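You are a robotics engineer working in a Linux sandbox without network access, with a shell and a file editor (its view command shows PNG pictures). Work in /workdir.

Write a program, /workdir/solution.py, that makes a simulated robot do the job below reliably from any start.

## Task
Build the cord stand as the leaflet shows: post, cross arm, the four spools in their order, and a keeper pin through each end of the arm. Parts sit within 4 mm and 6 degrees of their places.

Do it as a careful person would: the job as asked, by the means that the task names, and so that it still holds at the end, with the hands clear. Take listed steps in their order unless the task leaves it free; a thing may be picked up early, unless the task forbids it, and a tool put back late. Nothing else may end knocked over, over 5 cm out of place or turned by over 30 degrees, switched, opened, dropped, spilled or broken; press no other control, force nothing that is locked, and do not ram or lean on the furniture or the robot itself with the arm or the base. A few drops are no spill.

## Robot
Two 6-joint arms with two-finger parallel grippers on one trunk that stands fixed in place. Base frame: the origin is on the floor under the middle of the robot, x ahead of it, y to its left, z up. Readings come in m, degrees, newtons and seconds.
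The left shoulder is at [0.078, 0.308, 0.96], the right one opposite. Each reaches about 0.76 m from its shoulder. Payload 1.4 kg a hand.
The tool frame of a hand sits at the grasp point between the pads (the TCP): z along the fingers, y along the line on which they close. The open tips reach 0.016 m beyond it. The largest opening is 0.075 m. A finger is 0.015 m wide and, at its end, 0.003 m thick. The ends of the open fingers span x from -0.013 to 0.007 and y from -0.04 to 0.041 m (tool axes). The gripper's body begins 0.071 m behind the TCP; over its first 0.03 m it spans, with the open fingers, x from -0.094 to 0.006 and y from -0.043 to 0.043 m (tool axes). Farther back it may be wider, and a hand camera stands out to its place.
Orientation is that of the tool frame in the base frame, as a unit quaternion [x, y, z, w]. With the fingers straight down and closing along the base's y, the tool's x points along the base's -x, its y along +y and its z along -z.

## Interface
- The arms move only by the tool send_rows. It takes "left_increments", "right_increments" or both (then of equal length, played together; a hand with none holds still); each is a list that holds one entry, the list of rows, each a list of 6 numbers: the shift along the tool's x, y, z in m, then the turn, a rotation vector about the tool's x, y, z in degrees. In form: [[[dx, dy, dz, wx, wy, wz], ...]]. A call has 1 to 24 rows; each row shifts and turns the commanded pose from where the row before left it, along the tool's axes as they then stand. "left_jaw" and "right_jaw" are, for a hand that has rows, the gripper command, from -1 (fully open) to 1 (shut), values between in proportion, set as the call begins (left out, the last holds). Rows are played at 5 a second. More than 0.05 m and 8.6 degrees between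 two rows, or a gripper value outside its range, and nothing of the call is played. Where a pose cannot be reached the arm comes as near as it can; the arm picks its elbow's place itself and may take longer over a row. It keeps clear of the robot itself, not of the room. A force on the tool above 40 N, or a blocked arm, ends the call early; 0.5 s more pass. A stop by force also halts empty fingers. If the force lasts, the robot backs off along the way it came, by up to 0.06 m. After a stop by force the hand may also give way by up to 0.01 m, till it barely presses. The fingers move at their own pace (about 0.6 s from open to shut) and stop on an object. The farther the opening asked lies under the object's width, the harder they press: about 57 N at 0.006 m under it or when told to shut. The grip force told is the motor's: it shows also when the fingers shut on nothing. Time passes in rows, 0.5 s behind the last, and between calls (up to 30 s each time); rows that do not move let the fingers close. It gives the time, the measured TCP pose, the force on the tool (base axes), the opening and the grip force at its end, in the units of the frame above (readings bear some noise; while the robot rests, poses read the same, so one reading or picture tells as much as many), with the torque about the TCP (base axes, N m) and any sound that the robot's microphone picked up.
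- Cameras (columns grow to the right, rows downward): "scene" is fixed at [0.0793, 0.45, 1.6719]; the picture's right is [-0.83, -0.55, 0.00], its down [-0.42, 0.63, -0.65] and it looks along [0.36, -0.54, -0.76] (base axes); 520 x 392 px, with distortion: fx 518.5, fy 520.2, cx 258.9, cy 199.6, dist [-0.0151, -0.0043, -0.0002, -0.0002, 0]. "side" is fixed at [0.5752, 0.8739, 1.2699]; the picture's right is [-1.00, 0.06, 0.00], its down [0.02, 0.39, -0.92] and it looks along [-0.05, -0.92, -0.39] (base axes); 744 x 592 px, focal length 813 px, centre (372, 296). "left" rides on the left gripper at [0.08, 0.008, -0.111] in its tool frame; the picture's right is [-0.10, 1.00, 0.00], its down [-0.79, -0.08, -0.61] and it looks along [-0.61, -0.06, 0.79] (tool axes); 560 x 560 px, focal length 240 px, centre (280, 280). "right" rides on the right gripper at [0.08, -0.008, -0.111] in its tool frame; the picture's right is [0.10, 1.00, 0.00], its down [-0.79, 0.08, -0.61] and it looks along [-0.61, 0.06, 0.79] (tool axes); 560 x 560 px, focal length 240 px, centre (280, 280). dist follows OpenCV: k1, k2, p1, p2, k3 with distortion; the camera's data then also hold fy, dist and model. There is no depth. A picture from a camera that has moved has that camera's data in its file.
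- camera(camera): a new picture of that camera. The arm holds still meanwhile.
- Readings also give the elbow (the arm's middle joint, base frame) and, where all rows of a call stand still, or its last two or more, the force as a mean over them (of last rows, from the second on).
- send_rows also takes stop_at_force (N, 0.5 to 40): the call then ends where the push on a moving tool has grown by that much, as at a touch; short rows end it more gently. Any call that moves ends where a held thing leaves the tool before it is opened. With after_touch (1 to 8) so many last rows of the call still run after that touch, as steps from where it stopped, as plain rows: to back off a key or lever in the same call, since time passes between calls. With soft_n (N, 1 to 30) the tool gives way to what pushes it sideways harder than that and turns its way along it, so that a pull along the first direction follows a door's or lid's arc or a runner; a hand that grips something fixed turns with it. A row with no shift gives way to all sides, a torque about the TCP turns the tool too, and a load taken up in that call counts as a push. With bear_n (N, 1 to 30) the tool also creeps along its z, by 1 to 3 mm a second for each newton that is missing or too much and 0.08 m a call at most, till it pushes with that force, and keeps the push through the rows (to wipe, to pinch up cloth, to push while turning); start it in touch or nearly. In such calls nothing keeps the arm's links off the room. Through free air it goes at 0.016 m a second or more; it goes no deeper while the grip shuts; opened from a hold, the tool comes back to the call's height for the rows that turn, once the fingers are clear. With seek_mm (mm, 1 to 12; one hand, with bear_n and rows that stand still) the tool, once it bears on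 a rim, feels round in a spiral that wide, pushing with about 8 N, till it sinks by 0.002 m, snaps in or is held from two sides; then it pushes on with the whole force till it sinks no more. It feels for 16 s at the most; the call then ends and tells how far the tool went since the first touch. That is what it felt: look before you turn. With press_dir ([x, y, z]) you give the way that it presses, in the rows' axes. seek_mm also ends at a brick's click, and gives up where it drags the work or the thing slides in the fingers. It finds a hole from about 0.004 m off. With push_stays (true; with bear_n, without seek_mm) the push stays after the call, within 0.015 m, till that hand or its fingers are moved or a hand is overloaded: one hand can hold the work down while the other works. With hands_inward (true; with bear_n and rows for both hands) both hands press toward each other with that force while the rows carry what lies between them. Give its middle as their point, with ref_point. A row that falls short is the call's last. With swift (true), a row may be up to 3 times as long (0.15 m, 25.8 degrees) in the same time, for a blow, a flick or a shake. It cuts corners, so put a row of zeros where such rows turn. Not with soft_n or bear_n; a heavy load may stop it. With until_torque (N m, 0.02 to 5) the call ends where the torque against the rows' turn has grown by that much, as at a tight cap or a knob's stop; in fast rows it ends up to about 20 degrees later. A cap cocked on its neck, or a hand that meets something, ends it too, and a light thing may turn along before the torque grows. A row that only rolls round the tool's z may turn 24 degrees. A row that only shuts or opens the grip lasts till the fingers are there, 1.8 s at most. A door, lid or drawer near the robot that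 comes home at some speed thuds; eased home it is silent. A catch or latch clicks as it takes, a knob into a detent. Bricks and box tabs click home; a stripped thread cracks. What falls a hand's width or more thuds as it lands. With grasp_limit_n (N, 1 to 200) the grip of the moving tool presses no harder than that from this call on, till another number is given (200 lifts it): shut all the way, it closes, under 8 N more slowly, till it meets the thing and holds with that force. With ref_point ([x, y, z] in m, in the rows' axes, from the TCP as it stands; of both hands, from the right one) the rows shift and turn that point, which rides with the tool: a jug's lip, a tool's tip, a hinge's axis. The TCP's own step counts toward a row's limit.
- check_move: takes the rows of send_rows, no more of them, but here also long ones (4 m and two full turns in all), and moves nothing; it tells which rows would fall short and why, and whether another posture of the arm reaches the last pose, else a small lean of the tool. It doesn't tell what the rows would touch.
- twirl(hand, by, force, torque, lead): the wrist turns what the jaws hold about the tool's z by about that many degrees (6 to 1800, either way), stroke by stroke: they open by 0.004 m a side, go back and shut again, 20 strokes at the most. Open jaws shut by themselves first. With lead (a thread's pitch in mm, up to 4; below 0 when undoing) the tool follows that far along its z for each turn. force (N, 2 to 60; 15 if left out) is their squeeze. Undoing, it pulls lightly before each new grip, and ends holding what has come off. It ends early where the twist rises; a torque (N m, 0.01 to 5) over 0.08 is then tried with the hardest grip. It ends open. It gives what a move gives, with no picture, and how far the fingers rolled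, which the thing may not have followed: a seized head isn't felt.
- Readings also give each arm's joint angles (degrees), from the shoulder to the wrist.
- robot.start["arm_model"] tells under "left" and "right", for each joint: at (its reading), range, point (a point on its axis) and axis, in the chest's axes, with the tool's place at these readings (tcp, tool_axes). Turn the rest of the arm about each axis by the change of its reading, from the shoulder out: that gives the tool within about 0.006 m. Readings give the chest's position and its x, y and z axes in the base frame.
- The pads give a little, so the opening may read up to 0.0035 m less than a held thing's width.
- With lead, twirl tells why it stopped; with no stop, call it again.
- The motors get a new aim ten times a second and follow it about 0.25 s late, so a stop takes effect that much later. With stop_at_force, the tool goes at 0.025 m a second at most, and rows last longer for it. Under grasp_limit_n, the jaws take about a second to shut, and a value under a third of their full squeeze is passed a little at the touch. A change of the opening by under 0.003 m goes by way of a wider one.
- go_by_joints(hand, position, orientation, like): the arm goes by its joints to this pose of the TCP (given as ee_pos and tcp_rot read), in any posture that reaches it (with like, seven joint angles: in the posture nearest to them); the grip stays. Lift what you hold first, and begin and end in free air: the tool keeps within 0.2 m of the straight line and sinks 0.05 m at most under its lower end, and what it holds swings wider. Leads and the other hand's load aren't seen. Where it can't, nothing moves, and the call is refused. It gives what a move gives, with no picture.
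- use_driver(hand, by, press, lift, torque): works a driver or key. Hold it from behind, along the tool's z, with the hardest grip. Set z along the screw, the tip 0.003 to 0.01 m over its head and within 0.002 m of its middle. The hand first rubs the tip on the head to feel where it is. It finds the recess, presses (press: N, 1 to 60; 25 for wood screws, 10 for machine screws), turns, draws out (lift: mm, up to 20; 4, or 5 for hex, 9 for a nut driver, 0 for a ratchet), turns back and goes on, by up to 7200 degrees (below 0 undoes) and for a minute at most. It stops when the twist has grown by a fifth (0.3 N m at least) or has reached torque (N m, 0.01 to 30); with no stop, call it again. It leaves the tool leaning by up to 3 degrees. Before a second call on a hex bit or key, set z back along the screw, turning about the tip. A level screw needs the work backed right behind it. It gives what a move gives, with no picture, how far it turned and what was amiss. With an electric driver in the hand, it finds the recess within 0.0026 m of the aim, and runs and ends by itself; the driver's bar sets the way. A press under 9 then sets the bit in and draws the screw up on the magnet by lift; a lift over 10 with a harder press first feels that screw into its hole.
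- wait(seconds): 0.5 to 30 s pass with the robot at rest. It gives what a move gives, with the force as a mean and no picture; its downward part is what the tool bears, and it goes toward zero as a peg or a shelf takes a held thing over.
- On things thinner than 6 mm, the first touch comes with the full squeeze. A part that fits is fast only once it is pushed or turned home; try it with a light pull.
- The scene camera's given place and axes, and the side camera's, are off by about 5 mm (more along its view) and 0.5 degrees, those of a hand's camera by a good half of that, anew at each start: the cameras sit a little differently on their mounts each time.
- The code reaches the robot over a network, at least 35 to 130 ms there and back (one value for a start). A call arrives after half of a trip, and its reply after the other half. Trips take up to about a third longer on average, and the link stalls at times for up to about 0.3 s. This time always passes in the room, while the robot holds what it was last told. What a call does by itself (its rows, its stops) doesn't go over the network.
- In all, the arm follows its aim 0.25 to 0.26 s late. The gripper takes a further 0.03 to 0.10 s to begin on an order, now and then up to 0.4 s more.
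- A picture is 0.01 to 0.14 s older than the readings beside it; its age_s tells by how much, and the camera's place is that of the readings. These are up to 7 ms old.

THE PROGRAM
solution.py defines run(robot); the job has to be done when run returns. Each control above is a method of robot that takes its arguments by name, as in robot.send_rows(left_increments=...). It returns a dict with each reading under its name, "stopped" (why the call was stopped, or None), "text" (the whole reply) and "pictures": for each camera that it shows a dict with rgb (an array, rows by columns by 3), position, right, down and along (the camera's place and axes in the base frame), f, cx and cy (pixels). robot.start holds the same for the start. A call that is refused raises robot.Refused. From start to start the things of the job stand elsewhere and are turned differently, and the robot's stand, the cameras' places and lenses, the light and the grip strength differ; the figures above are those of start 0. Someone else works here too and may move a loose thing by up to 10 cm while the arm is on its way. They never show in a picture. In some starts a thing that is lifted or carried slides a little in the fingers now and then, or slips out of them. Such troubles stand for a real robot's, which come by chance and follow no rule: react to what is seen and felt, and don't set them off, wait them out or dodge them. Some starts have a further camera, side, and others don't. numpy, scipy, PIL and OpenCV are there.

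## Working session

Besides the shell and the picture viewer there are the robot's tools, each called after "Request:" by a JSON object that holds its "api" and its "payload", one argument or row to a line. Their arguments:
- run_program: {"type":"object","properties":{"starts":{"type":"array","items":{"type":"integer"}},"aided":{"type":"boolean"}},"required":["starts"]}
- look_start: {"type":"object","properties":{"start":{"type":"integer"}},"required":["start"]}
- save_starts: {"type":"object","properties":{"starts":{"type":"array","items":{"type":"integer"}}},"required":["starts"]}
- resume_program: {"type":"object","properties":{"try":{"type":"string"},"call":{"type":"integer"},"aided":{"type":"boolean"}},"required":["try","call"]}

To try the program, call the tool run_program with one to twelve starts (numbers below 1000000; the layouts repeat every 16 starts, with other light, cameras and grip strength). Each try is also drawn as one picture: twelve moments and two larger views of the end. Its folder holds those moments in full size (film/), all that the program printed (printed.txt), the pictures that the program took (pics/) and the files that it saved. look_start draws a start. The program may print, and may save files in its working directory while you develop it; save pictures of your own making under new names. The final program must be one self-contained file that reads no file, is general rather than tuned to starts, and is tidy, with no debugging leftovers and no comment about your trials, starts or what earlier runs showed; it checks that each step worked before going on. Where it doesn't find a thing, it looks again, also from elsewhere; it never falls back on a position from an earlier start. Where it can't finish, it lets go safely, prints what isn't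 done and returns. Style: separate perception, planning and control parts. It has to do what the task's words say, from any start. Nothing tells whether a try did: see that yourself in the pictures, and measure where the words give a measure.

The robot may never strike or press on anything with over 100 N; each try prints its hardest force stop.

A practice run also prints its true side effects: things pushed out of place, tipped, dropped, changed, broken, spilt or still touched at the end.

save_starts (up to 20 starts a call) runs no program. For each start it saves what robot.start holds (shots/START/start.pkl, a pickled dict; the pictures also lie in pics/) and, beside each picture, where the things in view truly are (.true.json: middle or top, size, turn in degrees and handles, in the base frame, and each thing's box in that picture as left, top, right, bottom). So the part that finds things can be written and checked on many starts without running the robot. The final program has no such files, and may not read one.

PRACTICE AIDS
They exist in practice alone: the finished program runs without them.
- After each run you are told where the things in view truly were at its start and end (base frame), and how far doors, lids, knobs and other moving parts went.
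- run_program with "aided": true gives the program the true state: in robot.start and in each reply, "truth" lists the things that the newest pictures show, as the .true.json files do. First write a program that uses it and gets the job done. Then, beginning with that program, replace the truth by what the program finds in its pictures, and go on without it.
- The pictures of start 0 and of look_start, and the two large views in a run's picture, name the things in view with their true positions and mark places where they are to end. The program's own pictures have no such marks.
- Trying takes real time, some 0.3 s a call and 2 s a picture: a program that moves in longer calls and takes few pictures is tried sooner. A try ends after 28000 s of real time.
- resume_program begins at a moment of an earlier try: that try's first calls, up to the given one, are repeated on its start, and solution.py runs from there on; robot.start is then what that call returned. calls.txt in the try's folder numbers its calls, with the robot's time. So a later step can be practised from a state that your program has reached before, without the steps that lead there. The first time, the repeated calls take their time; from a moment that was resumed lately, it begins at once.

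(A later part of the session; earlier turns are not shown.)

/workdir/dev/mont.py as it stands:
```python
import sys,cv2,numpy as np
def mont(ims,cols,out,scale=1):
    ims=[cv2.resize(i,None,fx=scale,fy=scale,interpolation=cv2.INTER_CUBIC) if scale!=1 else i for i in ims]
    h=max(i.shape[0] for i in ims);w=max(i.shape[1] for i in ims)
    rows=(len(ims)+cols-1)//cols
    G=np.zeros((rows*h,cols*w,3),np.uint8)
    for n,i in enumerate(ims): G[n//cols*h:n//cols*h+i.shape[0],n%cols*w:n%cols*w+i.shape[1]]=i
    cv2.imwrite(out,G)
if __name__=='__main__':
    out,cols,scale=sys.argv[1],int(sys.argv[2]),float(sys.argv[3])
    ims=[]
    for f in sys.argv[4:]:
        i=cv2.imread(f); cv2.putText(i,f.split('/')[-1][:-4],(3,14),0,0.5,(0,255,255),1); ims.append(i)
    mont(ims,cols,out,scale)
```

```bash
cd /workdir; cat runs/004_start1/printed.txt
```

```text
jump 2.5 q [16.22 11.04 99.98 53.99 89.48  2.85] q-qc [-0.18  1.64 -1.17  4.53 -0.51  2.85] mm [-14.1  -1.4  -6. ] [2.6, 0.7, 0.5]
wait 3.5 q [ 16.27  10.74 100.12  50.45  89.51   0.62] q-qc [-0.12  1.34 -1.03  0.99 -0.49  0.61] mm [ 0.1  1.2 -3.3] [2.5, 1.1, 0.8]
wait 4.6 q [ 16.28  10.73 100.17  50.42  89.51   0.62] q-qc [-0.12  1.32 -0.98  0.96 -0.49  0.62] mm [ 0.   1.2 -3.4] [2.3, 0.6, 0.7]
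wait 5.6 q [ 16.26  10.72 100.17  50.42  89.5    0.6 ] q-qc [-0.14  1.32 -0.98  0.96 -0.49  0.6 ] mm [ 0.   1.1 -3.4] [2.6, 0.6, 0.6]
wait 6.7 q [ 16.26  10.82 100.04  50.58  89.49   0.62] q-qc [-0.14  1.41 -1.11  1.13 -0.51  0.61] mm [-0.1  1.1 -3.4] [1.4, 0.9, 0.0]
jump 7.6 q [32.68 20.39 96.45 32.31 89.68  0.72] q-qc [ 0.02 -0.75  1.38  3.51 -0.32  0.71] mm [-17.8  -9.5  -8.2] [-2.6, -0.2, -1.3]
wait 8.7 q [32.88 20.35 95.88 29.5  89.86  0.6 ] q-qc [ 0.21 -0.79  0.8   0.7  -0.14  0.6 ] mm [-6.6 -1.2  0. ] [-1.1, -1.0, 0.3]
wait 9.7 q [32.87 20.37 95.85 29.51 89.85  0.59] q-qc [ 0.2  -0.77  0.78  0.71 -0.14  0.59] mm [-6.5 -1.2  0. ] [-1.1, -0.2, -0.1]
wait 10.8 q [32.87 20.37 95.85 29.51 89.85  0.59] q-qc [ 0.2  -0.77  0.78  0.71 -0.14  0.59] mm [-6.5 -1.2  0. ] [-1.1, -0.1, 0.4]
wait 11.8 q [32.86 20.38 95.81 29.53 89.85  0.59] q-qc [ 0.2  -0.76  0.74  0.74 -0.15  0.58] mm [-6.4 -1.2  0.1] [-0.7, -0.5, 0.2]
jump 13.1 q [ -9.68  20.65 109.87  47.13  90.59  -0.52] q-qc [ 0.09 -0.33 -0.39 -1.63  0.59 -0.53] mm [ 9.5 -3.3  1.8] [0.1, -0.7, 0.3]
wait 14.1 q [ -9.91  20.73 109.84  48.37  90.36  -0.63] q-qc [-0.13 -0.26 -0.42 -0.39  0.36 -0.63] mm [ 4.3 -3.   2.3] [-0.9, -0.6, 0.5]
wait 15.2 q [ -9.91  20.73 109.84  48.37  90.36  -0.63] q-qc [-0.13 -0.26 -0.42 -0.39  0.36 -0.63] mm [ 4.3 -3.   2.3] [1.7, -0.1, 1.2]
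wait 16.2 q [ -9.91  20.72 109.88  48.34  90.36  -0.63] q-qc [-0.14 -0.27 -0.38 -0.42  0.36 -0.63] mm [ 4.2 -3.   2.2] [-0.1, -0.4, 1.3]
wait 17.2 q [ -9.9   20.72 109.89  48.34  90.36  -0.61] q-qc [-0.12 -0.27 -0.38 -0.42  0.36 -0.62] mm [ 4.2 -2.9  2.2] [0.0, 0.5, 0.6]
jump 21.0 q [29.4  18.28 93.22 45.2  89.95  0.79] q-qc [ 0.34  0.81  1.08 -0.2  -0.05  0.79] mm [ -5.4   0.6 -11.1] [-1.3, 0.4, -1.9]
step 21.7 q [29.46 18.28 93.23 45.19 89.95  0.74] q-qc [ 0.09  0.51  0.8  -0.62 -0.45  0.33] mm [-2.3  1.3 -7.1] [-0.3, -0.3, -1.0]
step 22.5 q [29.6  18.37 93.08 45.63 90.13  0.84] q-qc [-0.06  0.29  0.35 -0.57 -0.66  0.04] mm [-0.2  1.6 -3.3] [-0.8, -0.7, -0.9]
step 23.3 q [29.7  18.37 93.19 45.7  90.72  0.86] q-qc [-0.26 -0.01  0.15 -0.9  -0.47 -0.34] mm [3.  0.9 0. ] [0.5, -0.3, 0.8]
step 24.0 q [29.9  18.44 93.12 45.86 91.01  1.12] q-qc [-0.36 -0.23 -0.21 -1.15 -0.59 -0.49] mm [5.7 1.9 3.6] [0.3, -0.1, 0.1]
step 24.8 q [30.18 18.4  93.23 46.61 91.37  1.38] q-qc [-0.38 -0.58 -0.4  -0.79 -0.62 -0.62] mm [5.4 1.6 6.5] [-0.1, -0.2, -0.1]
   wait 26.8 q [30.29 18.44 93.17 47.16 91.62  1.46] q-qc [-0.27 -0.54 -0.46 -0.24 -0.38 -0.55] mm [3.6 0.7 6.1] [0.2, -1.1, 0.2]
step 27.6 q [30.45 18.42 93.21 47.16 91.7   1.75] q-qc [-0.41 -0.85 -0.73 -0.65 -0.69 -0.65] mm [6.4 2.3 9.7] [0.6, 0.5, 1.9]
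step 28.4 q [30.79 18.56 93.36 47.19 92.09  2.02] q-qc [-0.37 -1.01 -0.88 -1.01 -0.71 -0.78] mm [ 8.3  3.8 11.6] [-0.1, 0.2, 0.6]
step 29.1 q [31.24 18.77 93.91 47.65 92.59  2.35] q-qc [-0.22 -1.1  -0.62 -0.95 -0.61 -0.85] mm [ 6.8  3.7 10.7] [0.6, 0.3, 0.4]
step 29.9 q [31.41 18.91 94.52 47.84 92.93  2.99] q-qc [-0.35 -1.27 -0.32 -1.17 -0.66 -0.61] mm [ 6.7  3.1 10.2] [-0.6, -1.1, -0.4]
step 30.8 q [31.62 19.33 94.6  48.52 93.26  3.35] q-qc [-0.44 -1.14 -0.53 -0.89 -0.74 -0.65] mm [ 6.8  2.7 10.1] [0.6, -0.7, 1.9]
   wait 32.9 q [31.64 19.37 94.61 48.58 93.23  3.38] q-qc [-0.42 -1.11 -0.52 -0.82 -0.76 -0.62] mm [6.4 2.7 9.8] [-0.4, -0.6, 1.4]
step 33.6 q [31.63 19.35 94.61 48.6  93.23  3.37] q-qc [-0.13 -0.82 -0.23 -0.4  -0.37 -0.24] mm [2.9 1.8 6.5] [-0.1, 0.3, 1.6]
step 34.4 q [31.52 19.39 94.5  48.66 93.19  3.26] q-qc [ 0.06 -0.48 -0.03  0.05 -0.    0.06] mm [0.  0.5 3.2] [-1.1, -0.6, 0.4]
step 35.1 q [31.22 19.28 94.6  48.51 93.07  3.21] q-qc [ 0.06 -0.29  0.36  0.31  0.27  0.41] mm [-2.5 -1.5 -0.1] [0.0, 0.2, -0.2]
step 35.9 q [31.18 19.29 94.52 48.55 92.93  3.07] q-qc [0.32 0.02 0.59 0.74 0.53 0.67] mm [-5.7 -2.1 -3.4] [-1.0, -0.1, -0.4]
step 36.7 q [30.95 19.34 94.44 48.51 92.62  2.77] q-qc [0.39 0.37 0.8  1.1  0.63 0.77] mm [-8.3 -3.3 -7. ] [-1.0, -0.1, -1.2]
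   wait 38.7 q [30.8  19.29 94.47 48.34 92.37  2.55] q-qc [0.24 0.32 0.84 0.94 0.38 0.55] mm [-7.6 -3.4 -6.8] [-0.9, -0.4, -0.9]
step 39.5 q [30.74 19.26 94.42 47.65 92.22  2.44] q-qc [0.48 0.58 1.08 0.64 0.62 0.84] mm [-8.2 -2.4 -9.7] [-0.6, 0.1, -1.1]
step 40.2 q [30.31 19.29 94.15 47.44 91.83  1.96] q-qc [0.35 0.92 1.12 0.84 0.63 0.75] mm [ -8.7  -3.7 -12.4] [-1.0, 0.3, -1.7]
step 41.0 q [30.01 19.18 94.16 46.95 91.39  1.55] q-qc [0.35 1.11 1.42 0.74 0.6  0.75] mm [ -9.7  -4.1 -15.3] [-0.2, 0.8, -0.2]
step 41.8 q [29.77 19.15 93.48 46.38 91.06  1.3 ] q-qc [0.41 1.38 1.04 0.58 0.66 0.9 ] mm [ -7.7  -2.4 -15.2] [1.0, 0.8, -1.3]
step 42.5 q [29.48 19.12 93.27 46.19 90.63  0.61] q-qc [0.42 1.64 1.14 0.79 0.63 0.6 ] mm [ -8.8  -3.1 -17.9] [0.8, 0.8, -1.6]
   wait 44.6 q [29.5  18.95 93.4  45.99 90.69  0.58] q-qc [0.44 1.48 1.27 0.59 0.69 0.58] mm [ -8.5  -3.  -17.3] [-0.1, 1.0, -1.4]
step 45.3 q [29.3  18.59 93.33 45.63 90.35  0.42] q-qc [0.54 1.42 1.5  0.63 0.75 0.81] mm [ -9.8  -2.8 -18.4] [0.1, 0.0, -1.5]
step 46.2 q [2.899e+01 1.870e+01 9.241e+01 4.564e+01 8.993e+01 2.000e-02] q-qc [0.53 1.83 0.88 1.03 0.74 0.82] mm [ -8.7  -2.1 -18.5] [-0.3, 1.4, -1.4]
step 47.0 q [28.54 18.28 92.27 45.26 89.37 -0.48] q-qc [0.38 1.71 1.04 1.06 0.57 0.72] mm [ -8.9  -2.9 -18.8] [-0.4, 0.4, -0.7]
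step 47.8 q [28.17 17.78 92.1  44.56 88.95 -0.81] q-qc [0.31 1.51 1.16 0.75 0.55 0.79] mm [ -7.9  -2.8 -18. ] [-0.1, 0.4, -0.6]
step 48.7 q [27.82 17.57 91.3  44.31 88.52 -1.5 ] q-qc [0.26 1.6  0.66 0.9  0.52 0.49] mm [ -6.1  -2.3 -16.3] [0.9, 0.3, -1.2]
   wait 50.8 q [27.84 17.47 91.38 44.11 88.58 -1.49] q-qc [0.28 1.5  0.74 0.71 0.58 0.5 ] mm [ -5.7  -2.1 -15.8] [0.3, 0.2, -0.4]
step 51.5 q [27.64 17.44 91.1  44.14 88.31 -1.65] q-qc [0.38 1.76 0.77 1.13 0.72 0.74] mm [ -7.4  -2.4 -18.5] [0.7, 0.8, -0.7]
step 52.4 q [27.48 16.93 91.33 43.3  88.06 -2.06] q-qc [0.51 1.56 1.3  0.7  0.86 0.74] mm [ -8.   -2.  -19.8] [-1.0, 0.9, -0.4]
step 53.1 q [26.96 16.68 90.64 43.29 87.25 -2.66] q-qc [0.3  1.61 0.91 1.09 0.45 0.53] mm [ -7.5  -2.2 -18.6] [0.8, 0.5, -1.5]
step 53.9 q [26.67 16.53 90.21 43.03 87.03 -2.94] q-qc [0.31 1.75 0.78 1.22 0.64 0.66] mm [ -7.1  -2.5 -19.3] [0.4, -0.5, -1.0]
step 54.7 q [26.43 16.03 90.28 42.2  86.68 -3.13] q-qc [0.37 1.56 1.15 0.8  0.69 0.86] mm [ -7.1  -1.8 -19.7] [0.2, 0.1, -0.1]
   wait 56.7 q [26.37 15.98 90.1  42.17 86.58 -3.19] q-qc [0.31 1.51 0.96 0.77 0.58 0.81] mm [ -6.2  -1.6 -18.2] [-0.7, 0.4, 0.4]
step 57.5 q [26.4  15.99 90.11 42.16 86.56 -3.27] q-qc [0.04 1.22 0.67 0.36 0.17 0.33] mm [ -3.3  -1.6 -13.5] [0.3, -0.7, -1.8]
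step 58.2 q [26.51 15.97 90.13 42.15 86.62 -3.18] q-qc [-0.15  0.9   0.4  -0.05 -0.18  0.02] mm [-0.7 -1.  -8.8] [0.1, -1.1, -1.3]
step 59.0 q [26.71 15.98 90.15 42.13 86.7  -3.12] q-qc [-0.25  0.61  0.11 -0.47 -0.5  -0.32] mm [ 1.8  0.1 -4.3] [0.9, -0.1, -0.1]
step 59.8 q [26.8  15.98 90.2  42.11 86.99 -2.99] q-qc [-0.46  0.31 -0.14 -0.89 -0.61 -0.59] mm [4.8 0.  0. ] [1.3, 0.2, 1.2]
step 60.5 q [27.09 15.96 90.29 42.3  87.21 -2.74] q-qc [-0.47 -0.01 -0.35 -1.11 -0.79 -0.75] mm [6.1 1.1 3.8] [0.6, 0.6, 0.1]
   wait 62.6 q [27.13 16.04 90.13 43.   87.24 -2.66] q-qc [-0.43  0.07 -0.51 -0.41 -0.76 -0.67] mm [4.1 0.4 3.1] [0.5, 0.2, -0.4]
step 63.4 q [27.5  15.98 90.35 43.   87.73 -2.43] q-qc [-0.36 -0.3  -0.58 -0.8  -0.67 -0.84] mm [5.7 1.4 6.7] [0.5, 0.2, 0.2]
step 64.2 q [27.86 15.99 90.53 43.12 88.32 -1.72] q-qc [-0.3  -0.59 -0.71 -1.09 -0.48 -0.52] mm [7.1 2.4 9.7] [1.6, 0.4, 1.3]
step 64.9 q [28.2  16.   91.13 43.27 88.7  -1.32] q-qc [-0.26 -0.88 -0.41 -1.33 -0.5  -0.52] mm [ 6.7  2.6 10.2] [0.7, 0.1, 0.5]
step 65.7 q [28.43 15.99 91.23 43.95 89.   -1.11] q-qc [-0.33 -1.18 -0.6  -1.05 -0.6  -0.71] mm [ 6.7  2.3 12.9] [-0.6, -0.2, 1.7]
step 66.5 q [28.53 16.31 91.4  44.34 89.25 -0.79] q-qc [-0.53 -1.16 -0.73 -1.07 -0.75 -0.8 ] mm [ 7.9  1.7 13.4] [0.7, -0.1, 0.1]
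   wait 68.5 q [28.65 16.27 91.72 44.22 89.37 -0.79] q-qc [-0.41 -1.21 -0.41 -1.18 -0.63 -0.79] mm [ 6.8  1.7 12. ] [0.3, -0.2, 0.5]
```

```bash
cd /workdir; cat > dev/an2.py <<'E'
import sys; sys.path.insert(0,'dev')
from base0 import *
from mont import mont
L=pickle.load(open('runs/003_start1/log.pkl','rb'))
ims=[]
def proj(p,X):
    X=np.array(X)-p['position']; z=X@p['along']
    return np.c_[p['cx']+p['f']*(X@p['right'])/z,p['cy']+p['f']*(X@p['down'])/z],z
def rect(im,p,c,sx,sy,z,col):
    P=np.array([[c[0]+a*sx/2,c[1]+b*sy/2,z] for a,b in((1,1),(1,-1),(-1,-1),(-1,1),(1,1))])
    for a,b in zip(P,P[1:]):
        uv,zz=proj(p,np.linspace(a,b,50)); uv=uv[zz>0.02]
        if len(uv)>1: cv2.polylines(im,[np.int32(uv)],False,col,1)
for n,k,r in L:
    for c,p in r['pictures'].items():
        if c not in('left','right'): continue
        im=p['rgb'][...,::-1].copy()
        rect(im,p,(0.475,-0.025),0.24,0.68,0.749,(0,0,255)); rect(im,p,(0.435,-0.025),0.12,0.17,0.755,(0,255,0))
        ims.append(im)
mont([ims[i] for i in (0,1,2,3,4,5,9,10,13)],3,'v/a.png')
print(L[2][2]['pictures']['left'].keys())
E
python3 dev/an2.py
```

```text
dict_keys(['position', 'right', 'down', 'along', 'f', 'cx', 'cy', 'age_s', 'rgb'])
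```

View /workdir/v/a.png

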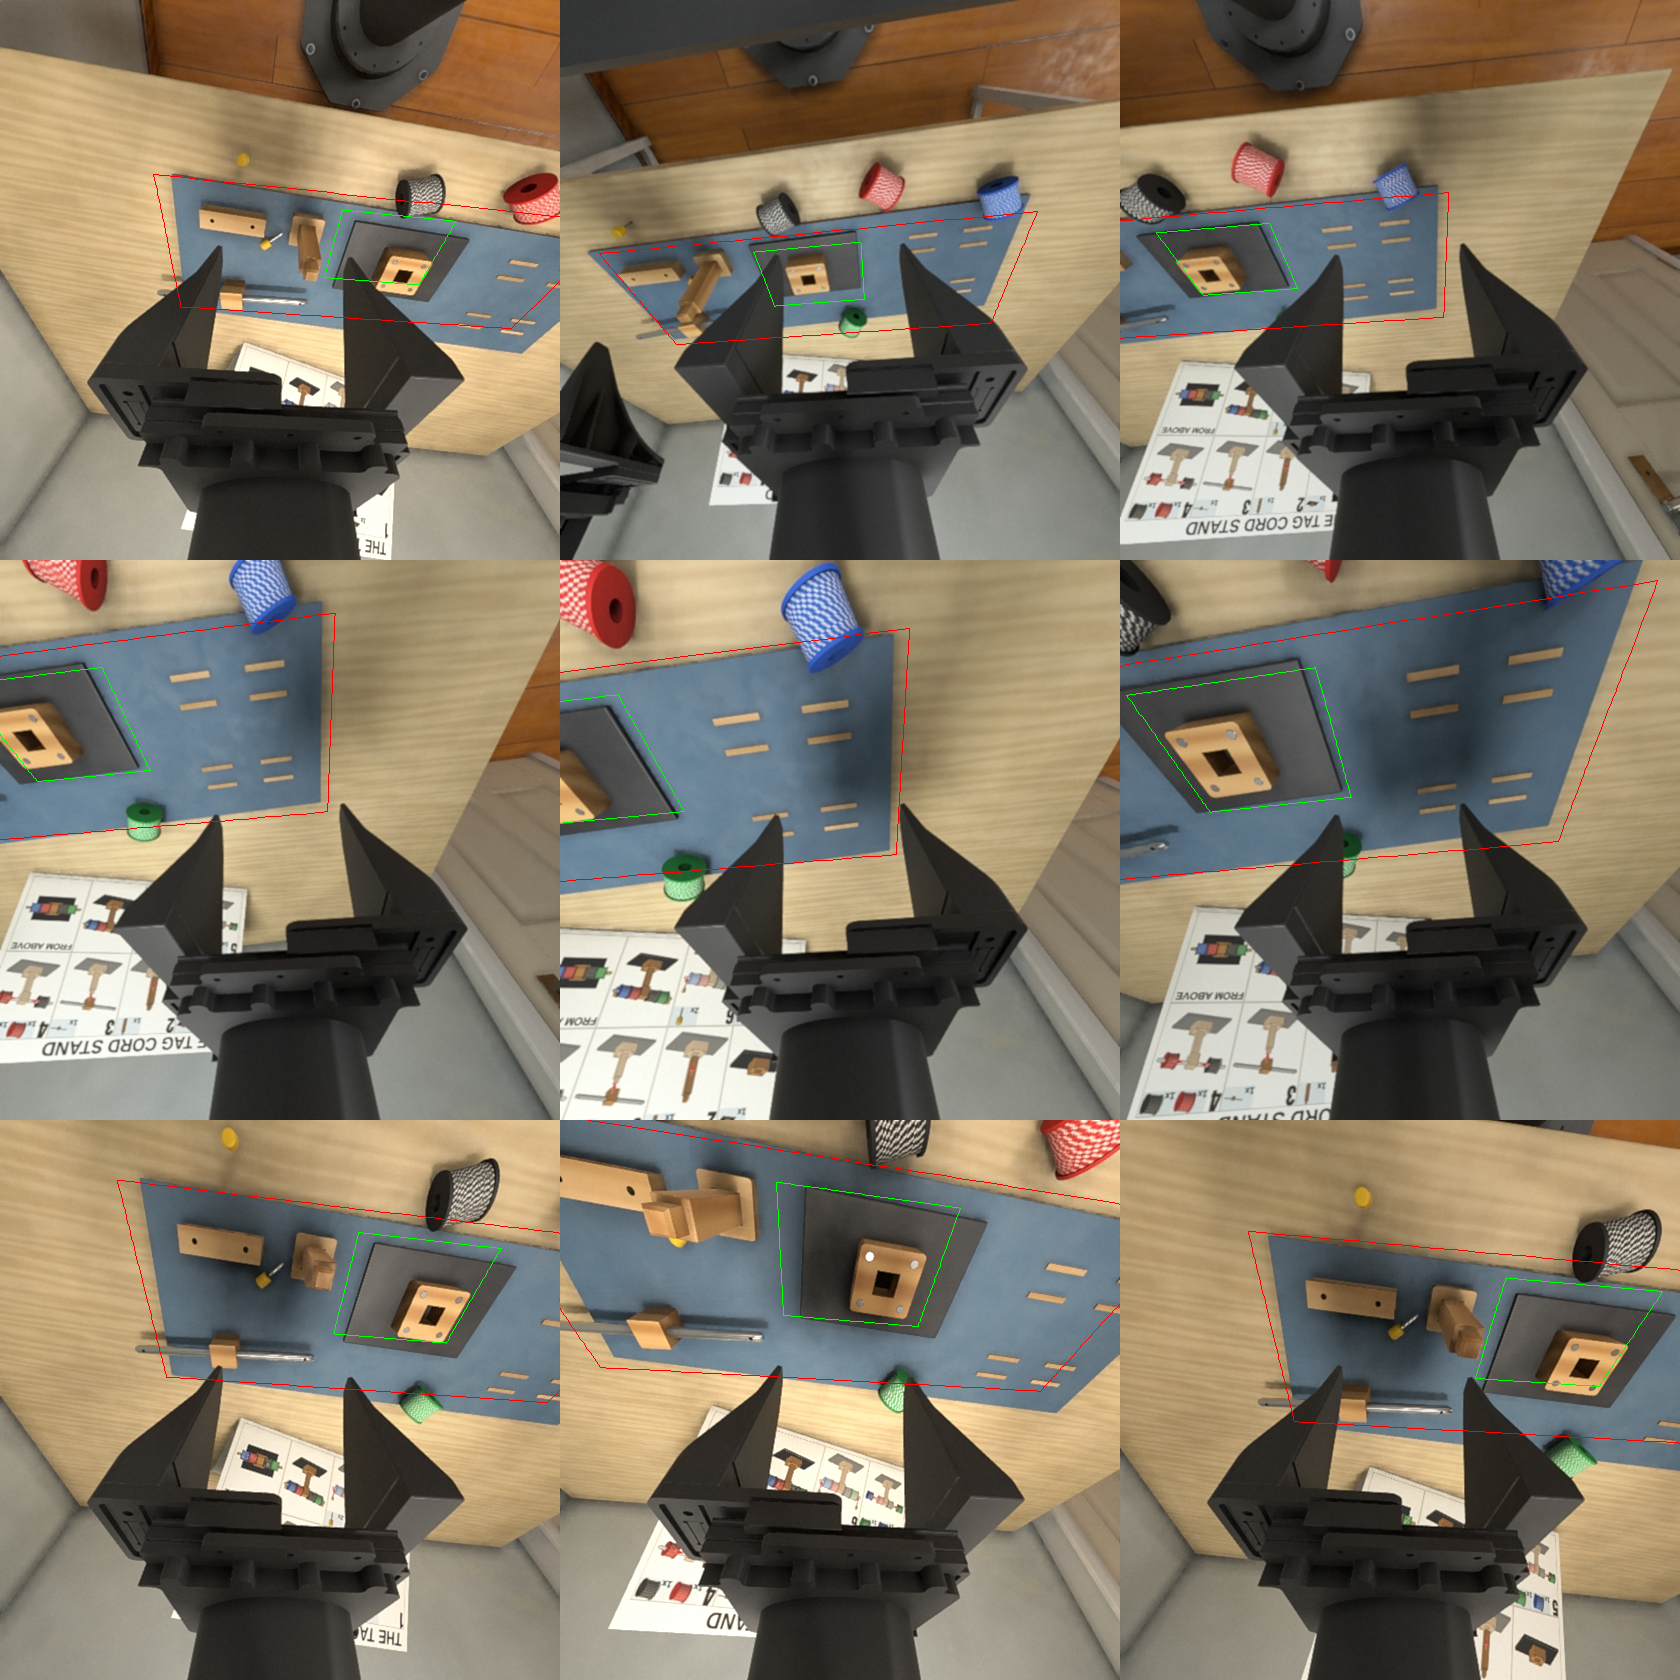

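```bash
cd /workdir; cat > dev/p0_math.py <<'E'
import itertools

import cv2
import numpy as np
from scipy.spatial.transform import Rotation

MM = 1e-3
DEG = np.pi / 180
EX, EY, EZ = np.eye(3)


# ----------------------------------------------------------------------------
# Rigid motions
# ----------------------------------------------------------------------------

def unit(v):
    v = np.asarray(v, float)
    return v / (np.linalg.norm(v, axis=-1, keepdims=True) + 1e-12)


def norm(v):
    return float(np.linalg.norm(v))


def rot(vector):
    """Rotation matrix of a rotation vector."""
    return cv2.Rodrigues(np.asarray(vector, float))[0]


def rotvec(R):
    return Rotation.from_matrix(R).as_rotvec()


def pose(R=None, p=(0, 0, 0)):
    T = np.eye(4)
    if R is not None:
        T[:3, :3] = R
    T[:3, 3] = p
    return T


def shift(x=0.0, y=0.0, z=0.0):
    return pose(None, (x, y, z))


def turn(axis, angle):
    return pose(rot(np.asarray(axis, float) * angle))


def inv(T):
    return pose(T[:3, :3].T, -T[:3, :3].T @ T[:3, 3])


def apply(T, points):
    return np.asarray(points, float) @ T[:3, :3].T + T[:3, 3]


def moved(T, offset):
    """The pose T carried along an offset given in the outer frame."""
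    return pose(T[:3, :3], T[:3, 3] + offset)


def nudge(T, x):
    """The pose T shifted by x[:3] and turned by x[3:], both in its own axes."""
    return T @ pose(rot(x[3:]), x[:3])


def gap(A, B):
    """The x with nudge(A, x) == B."""
    D = inv(A) @ B
    return np.r_[D[:3, 3], rotvec(D[:3, :3])]


def blend(A, B, t):
    return nudge(A, t * gap(A, B))


def frame(x_axis, z_hint, p):
    """Pose at p with this x axis, whose z axis lies as near as can be to z_hint."""
    x = unit(x_axis)
    y = unit(np.cross(z_hint, x))
    return pose(np.column_stack([x, y, np.cross(x, y)]), p)


def angle_between(a, b):
    return float(np.arccos(np.clip(unit(a) @ unit(b), -1, 1)))
E
cat > dev/p1_kin.py <<'E'


# ----------------------------------------------------------------------------
# Arm kinematics
# ----------------------------------------------------------------------------

REAL_JOINTS = [0, 1, 3, 4, 5, 6]


def _rx(a):
    c, s = np.cos(a), np.sin(a)
    return np.array([[1, 0, 0], [0, c, -s], [0, s, c]])


def _ry(a):
    c, s = np.cos(a), np.sin(a)
    return np.array([[c, 0, s], [0, 1, 0], [-s, 0, c]])


def _rz(a):
    c, s = np.cos(a), np.sin(a)
    return np.array([[c, -s, 0], [s, c, 0], [0, 0, 1]])


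class Chain:
    """One arm: a swivel, three parallel pitch joints, a wrist yaw and a roll."""

    def __init__(self, start, side):
        model = start["arm_model"][side]
        chest = np.array(start["chest position"], float)
        at = np.array(model["at"])[REAL_JOINTS] * DEG
        point = np.array(model["point"])[REAL_JOINTS] + chest
        axis = np.array(model["axis"])[REAL_JOINTS]
        self.limits = np.array(model["range"])[REAL_JOINTS] * DEG
        self.base = np.r_[point[0, :2], point[1, 2]]
        self.sign = np.ones(6)
        self.sign[0] = np.sign(axis[0, 2])
        plane = _rz(self.sign[0] * at[0])
        local = (point - self.base) @ plane
        self.shoulder = local[1, 0]
        self.upper = norm(local[2] - local[1])
        fore = local[3] - local[2]
        self.fore = norm(fore)
        self.elbow_offset = np.arctan2(fore[0], fore[2]) - at[1] - at[2]
        link = plane @ _ry(at[1:4].sum())
        self.wrist = (point[4] - point[3]) @ link[:, 2]
        self.sign[4] = np.sign(axis[4] @ link[:, 0])
        tool = np.array(model["tool_axes"]).T
        self.sign[5] = np.sign(axis[5] @ tool[:, 2])
        self.tcp = (np.array(model["tcp"]) + chest - point[3] - self.wrist * link[:, 2]) @ tool

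    def links(self, q):
        """Tool pose, and a point and the axis of every joint."""
        R1 = _rz(self.sign[0] * q[0])
        shoulder = self.base + self.shoulder * R1[:, 0]
        elbow = shoulder + self.upper * (R1 @ _ry(q[1]))[:, 2]
        pitch = elbow + self.fore * (R1 @ _ry(q[1] + q[2] + self.elbow_offset))[:, 2]
        R4 = R1 @ _ry(q[1] + q[2] + q[3])
        centre = pitch + self.wrist * R4[:, 2]
        R = R4 @ _rx(self.sign[4] * (q[4] - np.pi / 2)) @ _rz(self.sign[5] * q[5])
        points = np.array([self.base, shoulder, elbow, pitch, centre, centre])
        axes = np.array([EZ, R1[:, 1], R1[:, 1], R1[:, 1], R4[:, 0], R[:, 2]]) * self.sign[:, None]
        return pose(R, centre + R @ self.tcp), points, axes

    def fk(self, q):
        return self.links(q)[0]

    def jacobian(self, q, point=None):
        """Shift of a point on the tool (the TCP if none) and turn of the tool, per joint."""
        T, points, axes = self.links(q)
        point = T[:3, 3] if point is None else point
        return np.vstack([np.cross(axes, point - points).T, axes.T])

    def ik(self, T):
        """Elbow-up joint angles for a tool pose, limits not checked; None beyond reach."""
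        R = T[:3, :3]
        centre = T[:3, 3] - R @ self.tcp - self.base
        swivel = np.arctan2(centre[1], centre[0])
        R1 = _rz(swivel)
        z = R1.T @ R[:, 2]
        pitch = np.arctan2(z[0], z[2]) % (2 * np.pi)
        dx = np.hypot(centre[0], centre[1]) - self.shoulder - self.wrist * np.sin(pitch)
        dz = centre[2] - self.wrist * np.cos(pitch)
        c = (dx * dx + dz * dz - self.upper ** 2 - self.fore ** 2) / (2 * self.upper * self.fore)
        if abs(c) >= 1:
            return None
        bend = np.arccos(c)
        q2 = np.arctan2(dx, dz) - np.arctan2(self.fore * np.sin(bend), self.upper + self.fore * c)
        q3 = bend - self.elbow_offset
        yaw = -np.arcsin(np.clip(z[1], -1, 1))
        rest = (R1 @ _ry(pitch) @ _rx(yaw)).T @ R
        return np.array([self.sign[0] * swivel, q2, q3, pitch - q2 - q3,
                         np.pi / 2 + self.sign[4] * yaw,
                         self.sign[5] * np.arctan2(rest[1, 0], rest[0, 0])])

    def margin(self, q):
        """Angle left to the nearest joint limit."""
        if q is None:
            return -1.0
        return float(min((q - self.limits[:, 0]).min(), (self.limits[:, 1] - q).min()))
E
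cat dev/p0_math.py dev/p1_kin.py > dev/lib.py
cat > dev/an3.py <<'E'
import sys,pickle; sys.path.insert(0,'dev')
from lib import *
np.set_printoptions(precision=4,suppress=True,linewidth=200)
for s in range(5):
    st=pickle.load(open(f'shots/{s}/start.pkl','rb'))
    for h in('left','right'):
        c=Chain(st,h); print(h,c.base,c.sign,np.array([c.shoulder,c.upper,c.fore,c.elbow_offset/DEG,c.wrist]),c.tcp)
L=pickle.load(open('runs/003_start1/log.pkl','rb'))
for h in('left','right'):
  c=Chain(L[0][2],h)
  for n,k,r in L[:22]:
    if 'clock' not in r: continue
    q=np.array(r[h+'_joint angles'])[REAL_JOINTS]*DEG
    T=pose(Rotation.from_quat(r[h+'_tcp_rot']).as_matrix(),r[h+'_ee_pos'])
    print(h,gap(c.fk(q),T)/[MM,MM,MM,DEG,DEG,DEG],(c.ik(c.fk(q))-q).round(6).max())
# camera mount
prev=None
for n,k,r in L:
    if 'clock' in r: prev=r
    for h in('left','right'):
        if h in r['pictures'] and n=='start' :
            p=r['pictures'][h]; T=pose(Rotation.from_quat(prev[h+'_tcp_rot']).as_matrix(),prev[h+'_ee_pos'])
            print(h,inv(T)@pose(np.c_[p['right'],p['down'],p['along']],p['position']))
E
python3 dev/an3.py
```

```text
left [0.06   0.2998 0.96  ] [-1.  1.  1.  1. -1. -1.] [  0.02     0.264    0.2523 -13.765    0.0739] [ 0.044  -0.      0.1663]
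right [ 0.06   -0.3002  0.96  ] [1. 1. 1. 1. 1. 1.] [  0.02     0.264    0.2523 -13.7667   0.074 ] [ 0.044  -0.      0.1662]
left [0.06   0.3    0.9602] [-1.  1.  1.  1. -1. -1.] [  0.0199   0.264    0.2522 -13.7697   0.074 ] [ 0.044  -0.      0.1662]
right [ 0.06   -0.3     0.9602] [1. 1. 1. 1. 1. 1.] [  0.02     0.264    0.2523 -13.76     0.074 ] [ 0.044  -0.0001  0.1663]
left [0.0601 0.3    0.96  ] [-1.  1.  1.  1. -1. -1.] [  0.02     0.264    0.2523 -13.7575   0.074 ] [0.044  0.0001 0.1662]
right [ 0.0601 -0.3     0.96  ] [1. 1. 1. 1. 1. 1.] [  0.02     0.264    0.2523 -13.7515   0.0739] [ 0.044  -0.      0.1663]
left [0.06   0.3    0.9598] [-1.  1.  1.  1. -1. -1.] [  0.02     0.264    0.2522 -13.7523   0.074 ] [0.044  0.     0.1663]
right [ 0.06   -0.3     0.9598] [1. 1. 1. 1. 1. 1.] [  0.02     0.264    0.2523 -13.7482   0.074 ] [ 0.044  -0.0001  0.1663]
left [0.06   0.3001 0.96  ] [-1.  1.  1.  1. -1. -1.] [  0.02     0.264    0.2522 -13.7534   0.074 ] [ 0.044  -0.0001  0.1663]
right [ 0.06   -0.2999  0.96  ] [1. 1. 1. 1. 1. 1.] [  0.0199   0.264    0.2522 -13.7592   0.074 ] [ 0.044  -0.0001  0.1662]
left [-0.2789 -0.3271 -0.2059  0.1272 -0.0803 -0.0412] 0.0
left [ 0.0414  0.1941  0.4152 -0.0376  0.0031  0.0208] 0.0
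left [ 0.2679  0.3118  0.0501 -0.0454  0.0497 -0.1155] -0.0
left [-0.4907 -0.0299 -0.0024  0.0163 -0.1338 -0.0054] -0.0
left [-0.015   0.295   0.51   -0.0125  0.0363 -0.0504] -0.0
left [ 0.0409 -0.0823 -0.0204  0.0494  0.0418 -0.0552] 0.0
left [0.0038 0.3066 0.2202 0.0025 0.0318 0.0482] 0.0
left [ 0.6662  0.005   0.3776 -0.0854  0.0368 -0.085 ] 0.0
left [ 0.3302 -0.119   0.4652  0.0059  0.1649 -0.0252] 0.0
left [ 0.3263  0.0712  0.3132  0.0254  0.0906 -0.0985] -0.0
left [-0.3349  0.1678  0.0278  0.0269 -0.1094 -0.1006] 0.0
left [-0.2339 -0.2113  0.0238  0.027  -0.1104 -0.0006] -0.0
right [ 0.0088  0.1782  0.3531 -0.0006 -0.0097 -0.0563] 0.0
right [-0.0912  0.1775  0.3534 -0.0006 -0.0097 -0.0563] 0.0
right [-0.0905  0.0775  0.3522 -0.0006 -0.0097 -0.0563] 0.0
right [-0.0912  0.1775  0.3534 -0.0006 -0.0097 -0.0563] 0.0
right [-0.0905  0.0775  0.3522 -0.0006 -0.0097 -0.0563] 0.0
right [-0.0912  0.1775  0.3534 -0.0006 -0.0097 -0.0563] 0.0
right [-0.0912  0.1775  0.3534 -0.0006 -0.0097 -0.0563] 0.0
right [-0.0912  0.1775  0.3534 -0.0006 -0.0097 -0.0563] 0.0
right [-0.0912  0.1775  0.3534 -0.0006 -0.0097 -0.0563] 0.0
right [ 0.1296 -0.043   0.4811 -0.0406  0.1148 -0.0429] -0.0
right [ 0.6196 -0.0048 -0.1142 -0.0626 -0.0092  0.0463] -0.0
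right [ 0.0235 -0.1515  0.1731  0.0845 -0.0168 -0.0624] -0.0
left [[-0.0992 -0.7874 -0.6083  0.0802]
 [ 0.9951 -0.0793 -0.0597  0.0071]
 [-0.0011 -0.6112  0.7914 -0.1113]
 [ 0.      0.      0.      1.    ]]
right [[ 0.096  -0.7881 -0.6082  0.0811]
 [ 0.9955  0.0764  0.0582 -0.0074]
 [ 0.0005 -0.6108  0.7916 -0.1117]
 [ 0.      0.      0.      1.    ]]
```

```bash
cd /workdir; cat > dev/an3.py <<'E'
import sys,pickle; sys.path.insert(0,'dev')
from lib import *
np.set_printoptions(precision=2,suppress=True,linewidth=200)
def mount(prev,p,h):
    T=pose(Rotation.from_quat(prev[h+'_tcp_rot']).as_matrix(),prev[h+'_ee_pos'])
    M=inv(T)@pose(np.c_[p['right'],p['down'],p['along']],p['position'])
    return np.r_[M[:3,3]/MM,rotvec(M[:3,:3])/DEG]
L=pickle.load(open('runs/003_start1/log.pkl','rb'))
for n,k,r in L:
    if 'clock' in r: prev=r
    for h in('left','right'):
        if h in r['pictures']: print(h,mount(prev,r['pictures'][h],h),r['pictures'][h]['age_s'])
for s in range(16):
    st=pickle.load(open(f'shots/{s}/start.pkl','rb'))
    print(s,mount(st,st['pictures']['left'],'left'),mount(st,st['pictures']['right'],'right'))
E
python3 dev/an3.py
```

```text
left [  80.15    7.09 -111.25  -28.43  -31.3    91.9 ] 0.122
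right [  81.12   -7.41 -111.73  -30.46  -27.71   81.18] 0.109
left [  80.11    8.15 -111.51  -28.24  -31.41   92.2 ] 0.111
left [  80.23    7.39 -112.33  -28.1   -31.11   91.92] 0.135
left [  78.93    6.83 -110.49  -28.7   -31.7    91.66] 0.12
left [  80.97    6.01 -112.2   -28.31  -31.14   91.75] 0.103
left [  80.2     8.35 -111.44  -28.39  -31.43   92.  ] 0.111
left [  81.43    6.88 -112.34  -28.32  -31.18   91.72] 0.108
left [  79.38    6.77 -110.82  -28.43  -31.47   91.82] 0.113
right [  81.72   -7.69 -112.43  -30.07  -27.5    81.14] 0.115
right [  80.57   -7.68 -111.92  -30.44  -27.67   81.14] 0.121
right [  80.57   -7.26 -110.89  -30.87  -27.74   81.13] 0.128
right [  80.72   -6.92 -112.51  -30.86  -27.92   81.12] 0.112
right [  81.06   -9.04 -111.56  -30.64  -27.68   81.01] 0.109
right [  80.91   -8.64 -109.63  -30.21  -27.45   81.05] 0.137
right [  80.65   -7.68 -110.7   -30.63  -27.83   81.05] 0.111
right [  81.06   -6.3  -112.39  -30.4   -27.57   81.32] 0.128
right [  82.59   -9.86 -110.48  -30.11  -26.93   81.01] 0.131
right [  80.98   -7.64 -110.    -30.56  -27.76   81.2 ] 0.129
right [  81.33   -7.37 -110.75  -30.68  -27.91   81.23] 0.112
right [  80.84   -7.61 -110.64  -30.72  -28.03   81.05] 0.129
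right [  81.96   -7.83 -112.71  -30.3   -27.36   81.25] 0.136
right [  80.92   -7.63 -112.04  -30.49  -27.6    81.23] 0.112
0 [  80.12    7.18 -111.66  -28.48  -31.34   91.58] [  81.18   -8.46 -111.69  -30.66  -27.74   81.03]
1 [  80.15    7.09 -111.25  -28.43  -31.3    91.9 ] [  81.12   -7.41 -111.73  -30.46  -27.71   81.18]
2 [  78.95    7.25 -111.82  -28.42  -31.25   91.71] [  80.59   -8.88 -111.66  -30.68  -27.68   81.04]
3 [  80.49    6.4  -111.65  -28.55  -31.26   91.71] [  81.73   -7.77 -111.56  -30.77  -27.62   81.05]
4 [  81.47    7.82 -111.81  -28.33  -31.3    91.75] [  80.82   -6.33 -111.78  -30.56  -27.8    81.21]
5 [  78.96    7.4  -111.69  -28.53  -31.39   91.84] [  80.52   -9.06 -111.76  -30.6   -27.78   81.22]
6 [  78.92    7.65 -111.75  -28.39  -31.41   91.7 ] [  80.04   -9.06 -111.6   -30.56  -27.7    81.12]
7 [  80.03    6.68 -111.55  -28.51  -31.39   91.76] [  81.08   -8.43 -112.06  -30.46  -27.77   81.16]
8 [  79.36    7.37 -111.31  -28.45  -31.32   91.76] [  80.52   -8.72 -111.7   -30.51  -27.65   81.08]
9 [  79.18    7.03 -111.89  -28.34  -31.25   91.79] [  80.67   -9.22 -111.73  -30.57  -27.62   81.11]
10 [  79.92    7.04 -111.35  -28.42  -31.34   91.68] [  81.66   -7.86 -112.16  -30.58  -27.7    81.18]
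11 [  80.9     8.06 -111.99  -28.52  -31.25   91.76] [  79.89   -7.03 -111.84  -30.71  -27.61   81.04]
12 [  80.15    8.96 -111.8   -28.38  -31.26   91.79] [  78.56   -7.7  -111.92  -30.63  -27.61   81.08]
13 [  79.06    7.08 -111.5   -28.62  -31.32   91.68] [  80.39   -9.59 -111.75  -30.7   -27.66   81.  ]
14 [  81.17    7.16 -112.01  -28.39  -31.39   91.72] [  80.96   -6.71 -112.1   -30.46  -27.73   81.17]
15 [  80.84    8.63 -111.4   -28.53  -31.36   91.76] [  79.1    -6.98 -111.91  -30.52  -27.64   81.03]
```

```bash
cd /workdir; cat > dev/x_rig.py <<'E'
import pickle
np.set_printoptions(precision=2,suppress=True,linewidth=200)
def read_pose(r,h): return pose(Rotation.from_quat(r[h+'_tcp_rot']).as_matrix(), r[h+'_ee_pos'])
def down(yaw=0.): return rot([0,0,yaw*DEG])@np.diag([-1.,1,-1])
def row(A,B):
    x=gap(A,B); return [float(v) for v in np.r_[x[:3],x[3:]/DEG]]
HULL=np.array([[x,y,z] for x,z,w in((.007,.016,.041),(-.013,.016,.041),(.006,-.071,.06),(-.094,-.071,.06),(.1,-.111,.02),(.08,-.09,.02),(-.1,-.2,.04)) for y in(-w,w)])
class Rig:
    def __init__(s,robot):
        s.robot=robot; s.r=robot.start; s.log=[('start',None,robot.start)]
        s.K={h:Chain(robot.start,h) for h in('left','right')}
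        s.qc={h:s.q(h) for h in s.K}
    def q(s,h):
        q=np.array(s.r[h+'_joint angles'])[REAL_JOINTS]*DEG
        return q
    def call(s,name,**k):
        r=getattr(s.robot,name)(**k); s.log.append((name,dict(k,qc={h:T.copy() for h,T in s.qc.items()}),r))
        if 'left_ee_pos' in r: s.r=r
        if r['stopped'] or 'out of reach' in r['text']: print('!!',r['stopped'],[l for l in r['text'].split('\n') if 'reach' in l])
        return r
    def jump(s,h,T):
        s.qc[h]=s.K[h].ik(T)
        return s.call('go_by_joints',hand=h,position=[float(x) for x in T[:3,3]],orientation=[float(x) for x in Rotation.from_matrix(T[:3,:3]).as_quat()])
    def play(s,h,qs,**k):
        K=s.K[h]; P=[K.fk(q) for q in [s.qc[h]]+list(qs)]; s.qc[h]=np.array(qs[-1])
        rows=[row(a,b) for a,b in zip(P,P[1:])]
        for i in range(0,len(rows),24): r=s.call('send_rows',**{h+'_increments':[rows[i:i+24]]},**k)
        return r
    def goq(s,h,q,hold=4,**k):
        K=s.K[h]; n=1
        while True:
            qs=np.linspace(s.qc[h],q,n+1); P=[K.fk(a) for a in qs]
            G=np.array([gap(a,b) for a,b in zip(P,P[1:])])
            if np.linalg.norm(G[:,:3],axis=1).max()<0.035 and np.linalg.norm(G[:,3:],axis=1).max()<7*DEG: break
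            n+=1
        return s.play(h,list(qs[1:])+[q]*hold,**k)
    def go(s,h,T,**k):
        q=s.K[h].ik(T)
        if s.K[h].margin(q)<3*DEG: print('unreachable',T[:3,3],None if q is None else q/DEG); return False
        s.goq(h,q,**k); return True
    def over(s,h,T,z=0.96):
        K=s.K[h]; q=K.ik(T)
        if K.margin(q)<3*DEG: print('unreachable',T[:3,3],None if q is None else q/DEG); return False
        def lift(q):
            q=q.copy()
            while apply(K.fk(q),HULL)[:,2].min()<z-0.03: q[1]-=DEG
            return q
        s.goq(h,lift(s.qc[h]),hold=0); s.goq(h,lift(q),hold=0); s.goq(h,q,hold=5); return True
    def pic(s,c): return s.call('camera',camera=c)
    def save(s): pickle.dump(s.log,open('log.pkl','wb'))
def tilted(p,h,tilt,yaw=0):
    az=np.degrees(np.arctan2(p[1]-(0.3 if h=='left' else -0.3),p[0]-0.06))
    return pose(down(az)@rot([0,-tilt*DEG,0])@rot([0,0,yaw*DEG]),p)
def view(target,az,tilt,dist,up=25,zmin=None):
    """tool heading az, leaning outward by tilt; target lies up degrees above the picture's centre"""
    R=down(az)@rot([0,-tilt*DEG,0]); a=(37.6-up)*DEG
    p=np.array(target)-R@(np.array([0.08,0,-0.111])+dist*np.array([-np.sin(a),0,np.cos(a)]))
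    T=pose(R,p)
    if zmin: T[2,3]+=max(0,zmin-apply(T,HULL)[:,2].min())
    return T
E
cat dev/p0_math.py dev/p1_kin.py dev/x_rig.py > solution.py; cat >> solution.py <<'E'
def run(robot):
    g=Rig(robot)
    try:
        g.goq('left',g.K['left'].ik(tilted([0.3,0.4,0.97],'left',0)))
        g.jump('left',tilted([0.3,0.41,0.97],'left',0)); g.jump('right',tilted([0.33,-0.25,0.98],'right',10))
        def shot(h,*a,**k):
            if g.over(h,view(*a,**k)): g.pic(h)
        h='right'
        foot=[0.435,-0.025,0.785]
        for az,t,d,u in((30,0,.13,35),(30,25,.14,30),(0,10,.15,15),(80,20,.15,25),(60,45,.16,35)):
            shot(h,foot,az,t,d,u,zmin=0.80)
        top=[0.4,-0.175,0.865]
        for az,t,d,u in((20,15,.13,35),(20,50,.13,30),(60,50,.13,30),(-20,45,.13,30)):
            shot(h,top,az,t,d,u,zmin=0.885)
        for tgt,az,t,d,u in(([.527,-.272,.77],5,10,.14,35),([.527,-.272,.77],5,40,.15,35),([.537,-.38,.775],5,10,.13,35),([.518,-.17,.775],15,10,.13,35),([.537,-.38,.775],-50,40,.14,35),([.4,-.28,.77],0,0,.14,35),([.4,-.28,.77],-30,30,.14,35),([.32,-.268,.76],0,25,.13,30),([.423,-.221,.756],-30,5,.14,35),([.328,-.045,.764],70,20,.14,25),([.328,-.045,.764],20,10,.14,30)):
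            shot(h,tgt,az,t,d,u,zmin=0.80)
        for tgt in ([0.80,-0.19,0.81],[0.85,-0.2,0.92],[0.81,-0.11,0.81]):
            shot(h,tgt,5,50,.17,25,zmin=0.80)
        g.over(h,tilted([0.33,-0.35,0.98],'right',10))
        h='left'
        for tgt in ([0.83,0.0,0.81],[0.87,-0.02,0.92],[0.80,-0.14,0.81]):
            shot(h,tgt,-20,50,.18,25,zmin=0.80)
        for tgt,az,t,d,u in(([.47,.21,.75],-10,10,.2,25),([.572,.036,.773],-27,35,.14,30),([.572,.036,.773],-90,20,.14,30),([.345,.257,.77],20,30,.14,30),([.309,.096,.764],-35,0,.14,35),(foot,-40,30,.15,30),(foot,-80,30,.15,30)):
            shot(h,tgt,az,t,d,u,zmin=0.81)
    finally:
        g.save()
E
```

```text
(no output)
```

Request:
{"api": "run_program", "payload": {
  "starts": [1],
  "aided": true
}}

```text
start 1: the program ran to its end; ended at 139 s after 94 calls; force stops 0; side effects: none; picture: runs/005_start1/film.png
truly, at the start (base frame, m): stand post middle [0.4, -0.175, 0.811], turned -90.0 degrees; cross arm middle [0.527, -0.272, 0.768], turned -85.0 degrees; black cord spool middle [0.328, -0.045, 0.764], turned 109.0 degrees; red cord spool middle [0.309, 0.096, 0.764], turned -125.0 degrees; green cord spool middle [0.572, 0.036, 0.773], turned -27.0 degrees; blue cord spool middle [0.345, 0.257, 0.769], turned 22.0 degrees; keeper pin middle [0.423, -0.221, 0.756], turned 45.0 degrees; keeper pin middle [0.319, -0.268, 0.759], turned 45.0 degrees; stand foot middle [0.435, -0.025, 0.767], turned -90.0 degrees; blue work board middle [0.475, -0.025, 0.756], turned -90.0 degrees
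truly, at the end (base frame, m): stand post middle [0.4, -0.175, 0.811], turned -90.0 degrees; cross arm middle [0.527, -0.272, 0.768], turned -85.0 degrees; black cord spool middle [0.3, 0.01, 0.765], turned 115.0 degrees; red cord spool middle [0.309, 0.096, 0.764], turned -125.0 degrees; green cord spool middle [0.572, 0.036, 0.773], turned -27.0 degrees; blue cord spool middle [0.345, 0.257, 0.769], turned 22.0 degrees; keeper pin middle [0.423, -0.221, 0.756], turned 45.0 degrees; keeper pin middle [0.319, -0.268, 0.759], turned 45.0 degrees; stand foot middle [0.435, -0.025, 0.767], turned -90.0 degrees; blue work board middle [0.475, -0.025, 0.756], turned -90.0 degrees; cord stand leaflet middle [0.831, -0.081, 0.873], turned -109.0 degrees
unreachable [0.5  0.01 0.82] None
unreachable [ 0.59 -0.27  0.82] None
unreachable [ 0.61 -0.37  0.82] None
unreachable [ 0.59 -0.15  0.82] None
unreachable [ 0.79 -0.19  0.88] None
unreachable [ 0.84 -0.2   0.99] None
unreachable [ 0.8  -0.11  0.88] None
unreachable [0.81 0.01 0.88] None
unreachable [ 0.85 -0.01  0.99] None
unreachable [ 0.78 -0.13  0.88] None
unreachable [ 0.57 -0.01  0.83] None
```

```bash
cd /workdir; ls runs/005_start1/pics/*.png | wc -l; cd runs/005_start1/pics; F=($(ls *.png | grep -v ^000)); python3 /workdir/dev/mont.py /workdir/v/a.png 3 1 ${F[@]:0:9};  python3 /workdir/dev/mont.py /workdir/v/b.png 3 1 ${F[@]:9:9}; python3 /workdir/dev/mont.py /workdir/v/c.png 3 1 ${F[@]:18:9}; python3 /workdir/dev/mont.py /workdir/v/d.png 3 1 ${F[@]:27:9}
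```

```text
26Traceback (most recent call last):
  File "/workdir/dev/mont.py", line 14, in <module>
    mont(ims,cols,out,scale)
    ~~~~^^^^^^^^^^^^^^^^^^^^
  File "/workdir/dev/mont.py", line 4, in mont
    h=max(i.shape[0] for i in ims);w=max(i.shape[1] for i in ims)
ValueError: max() iterable argument is empty
```

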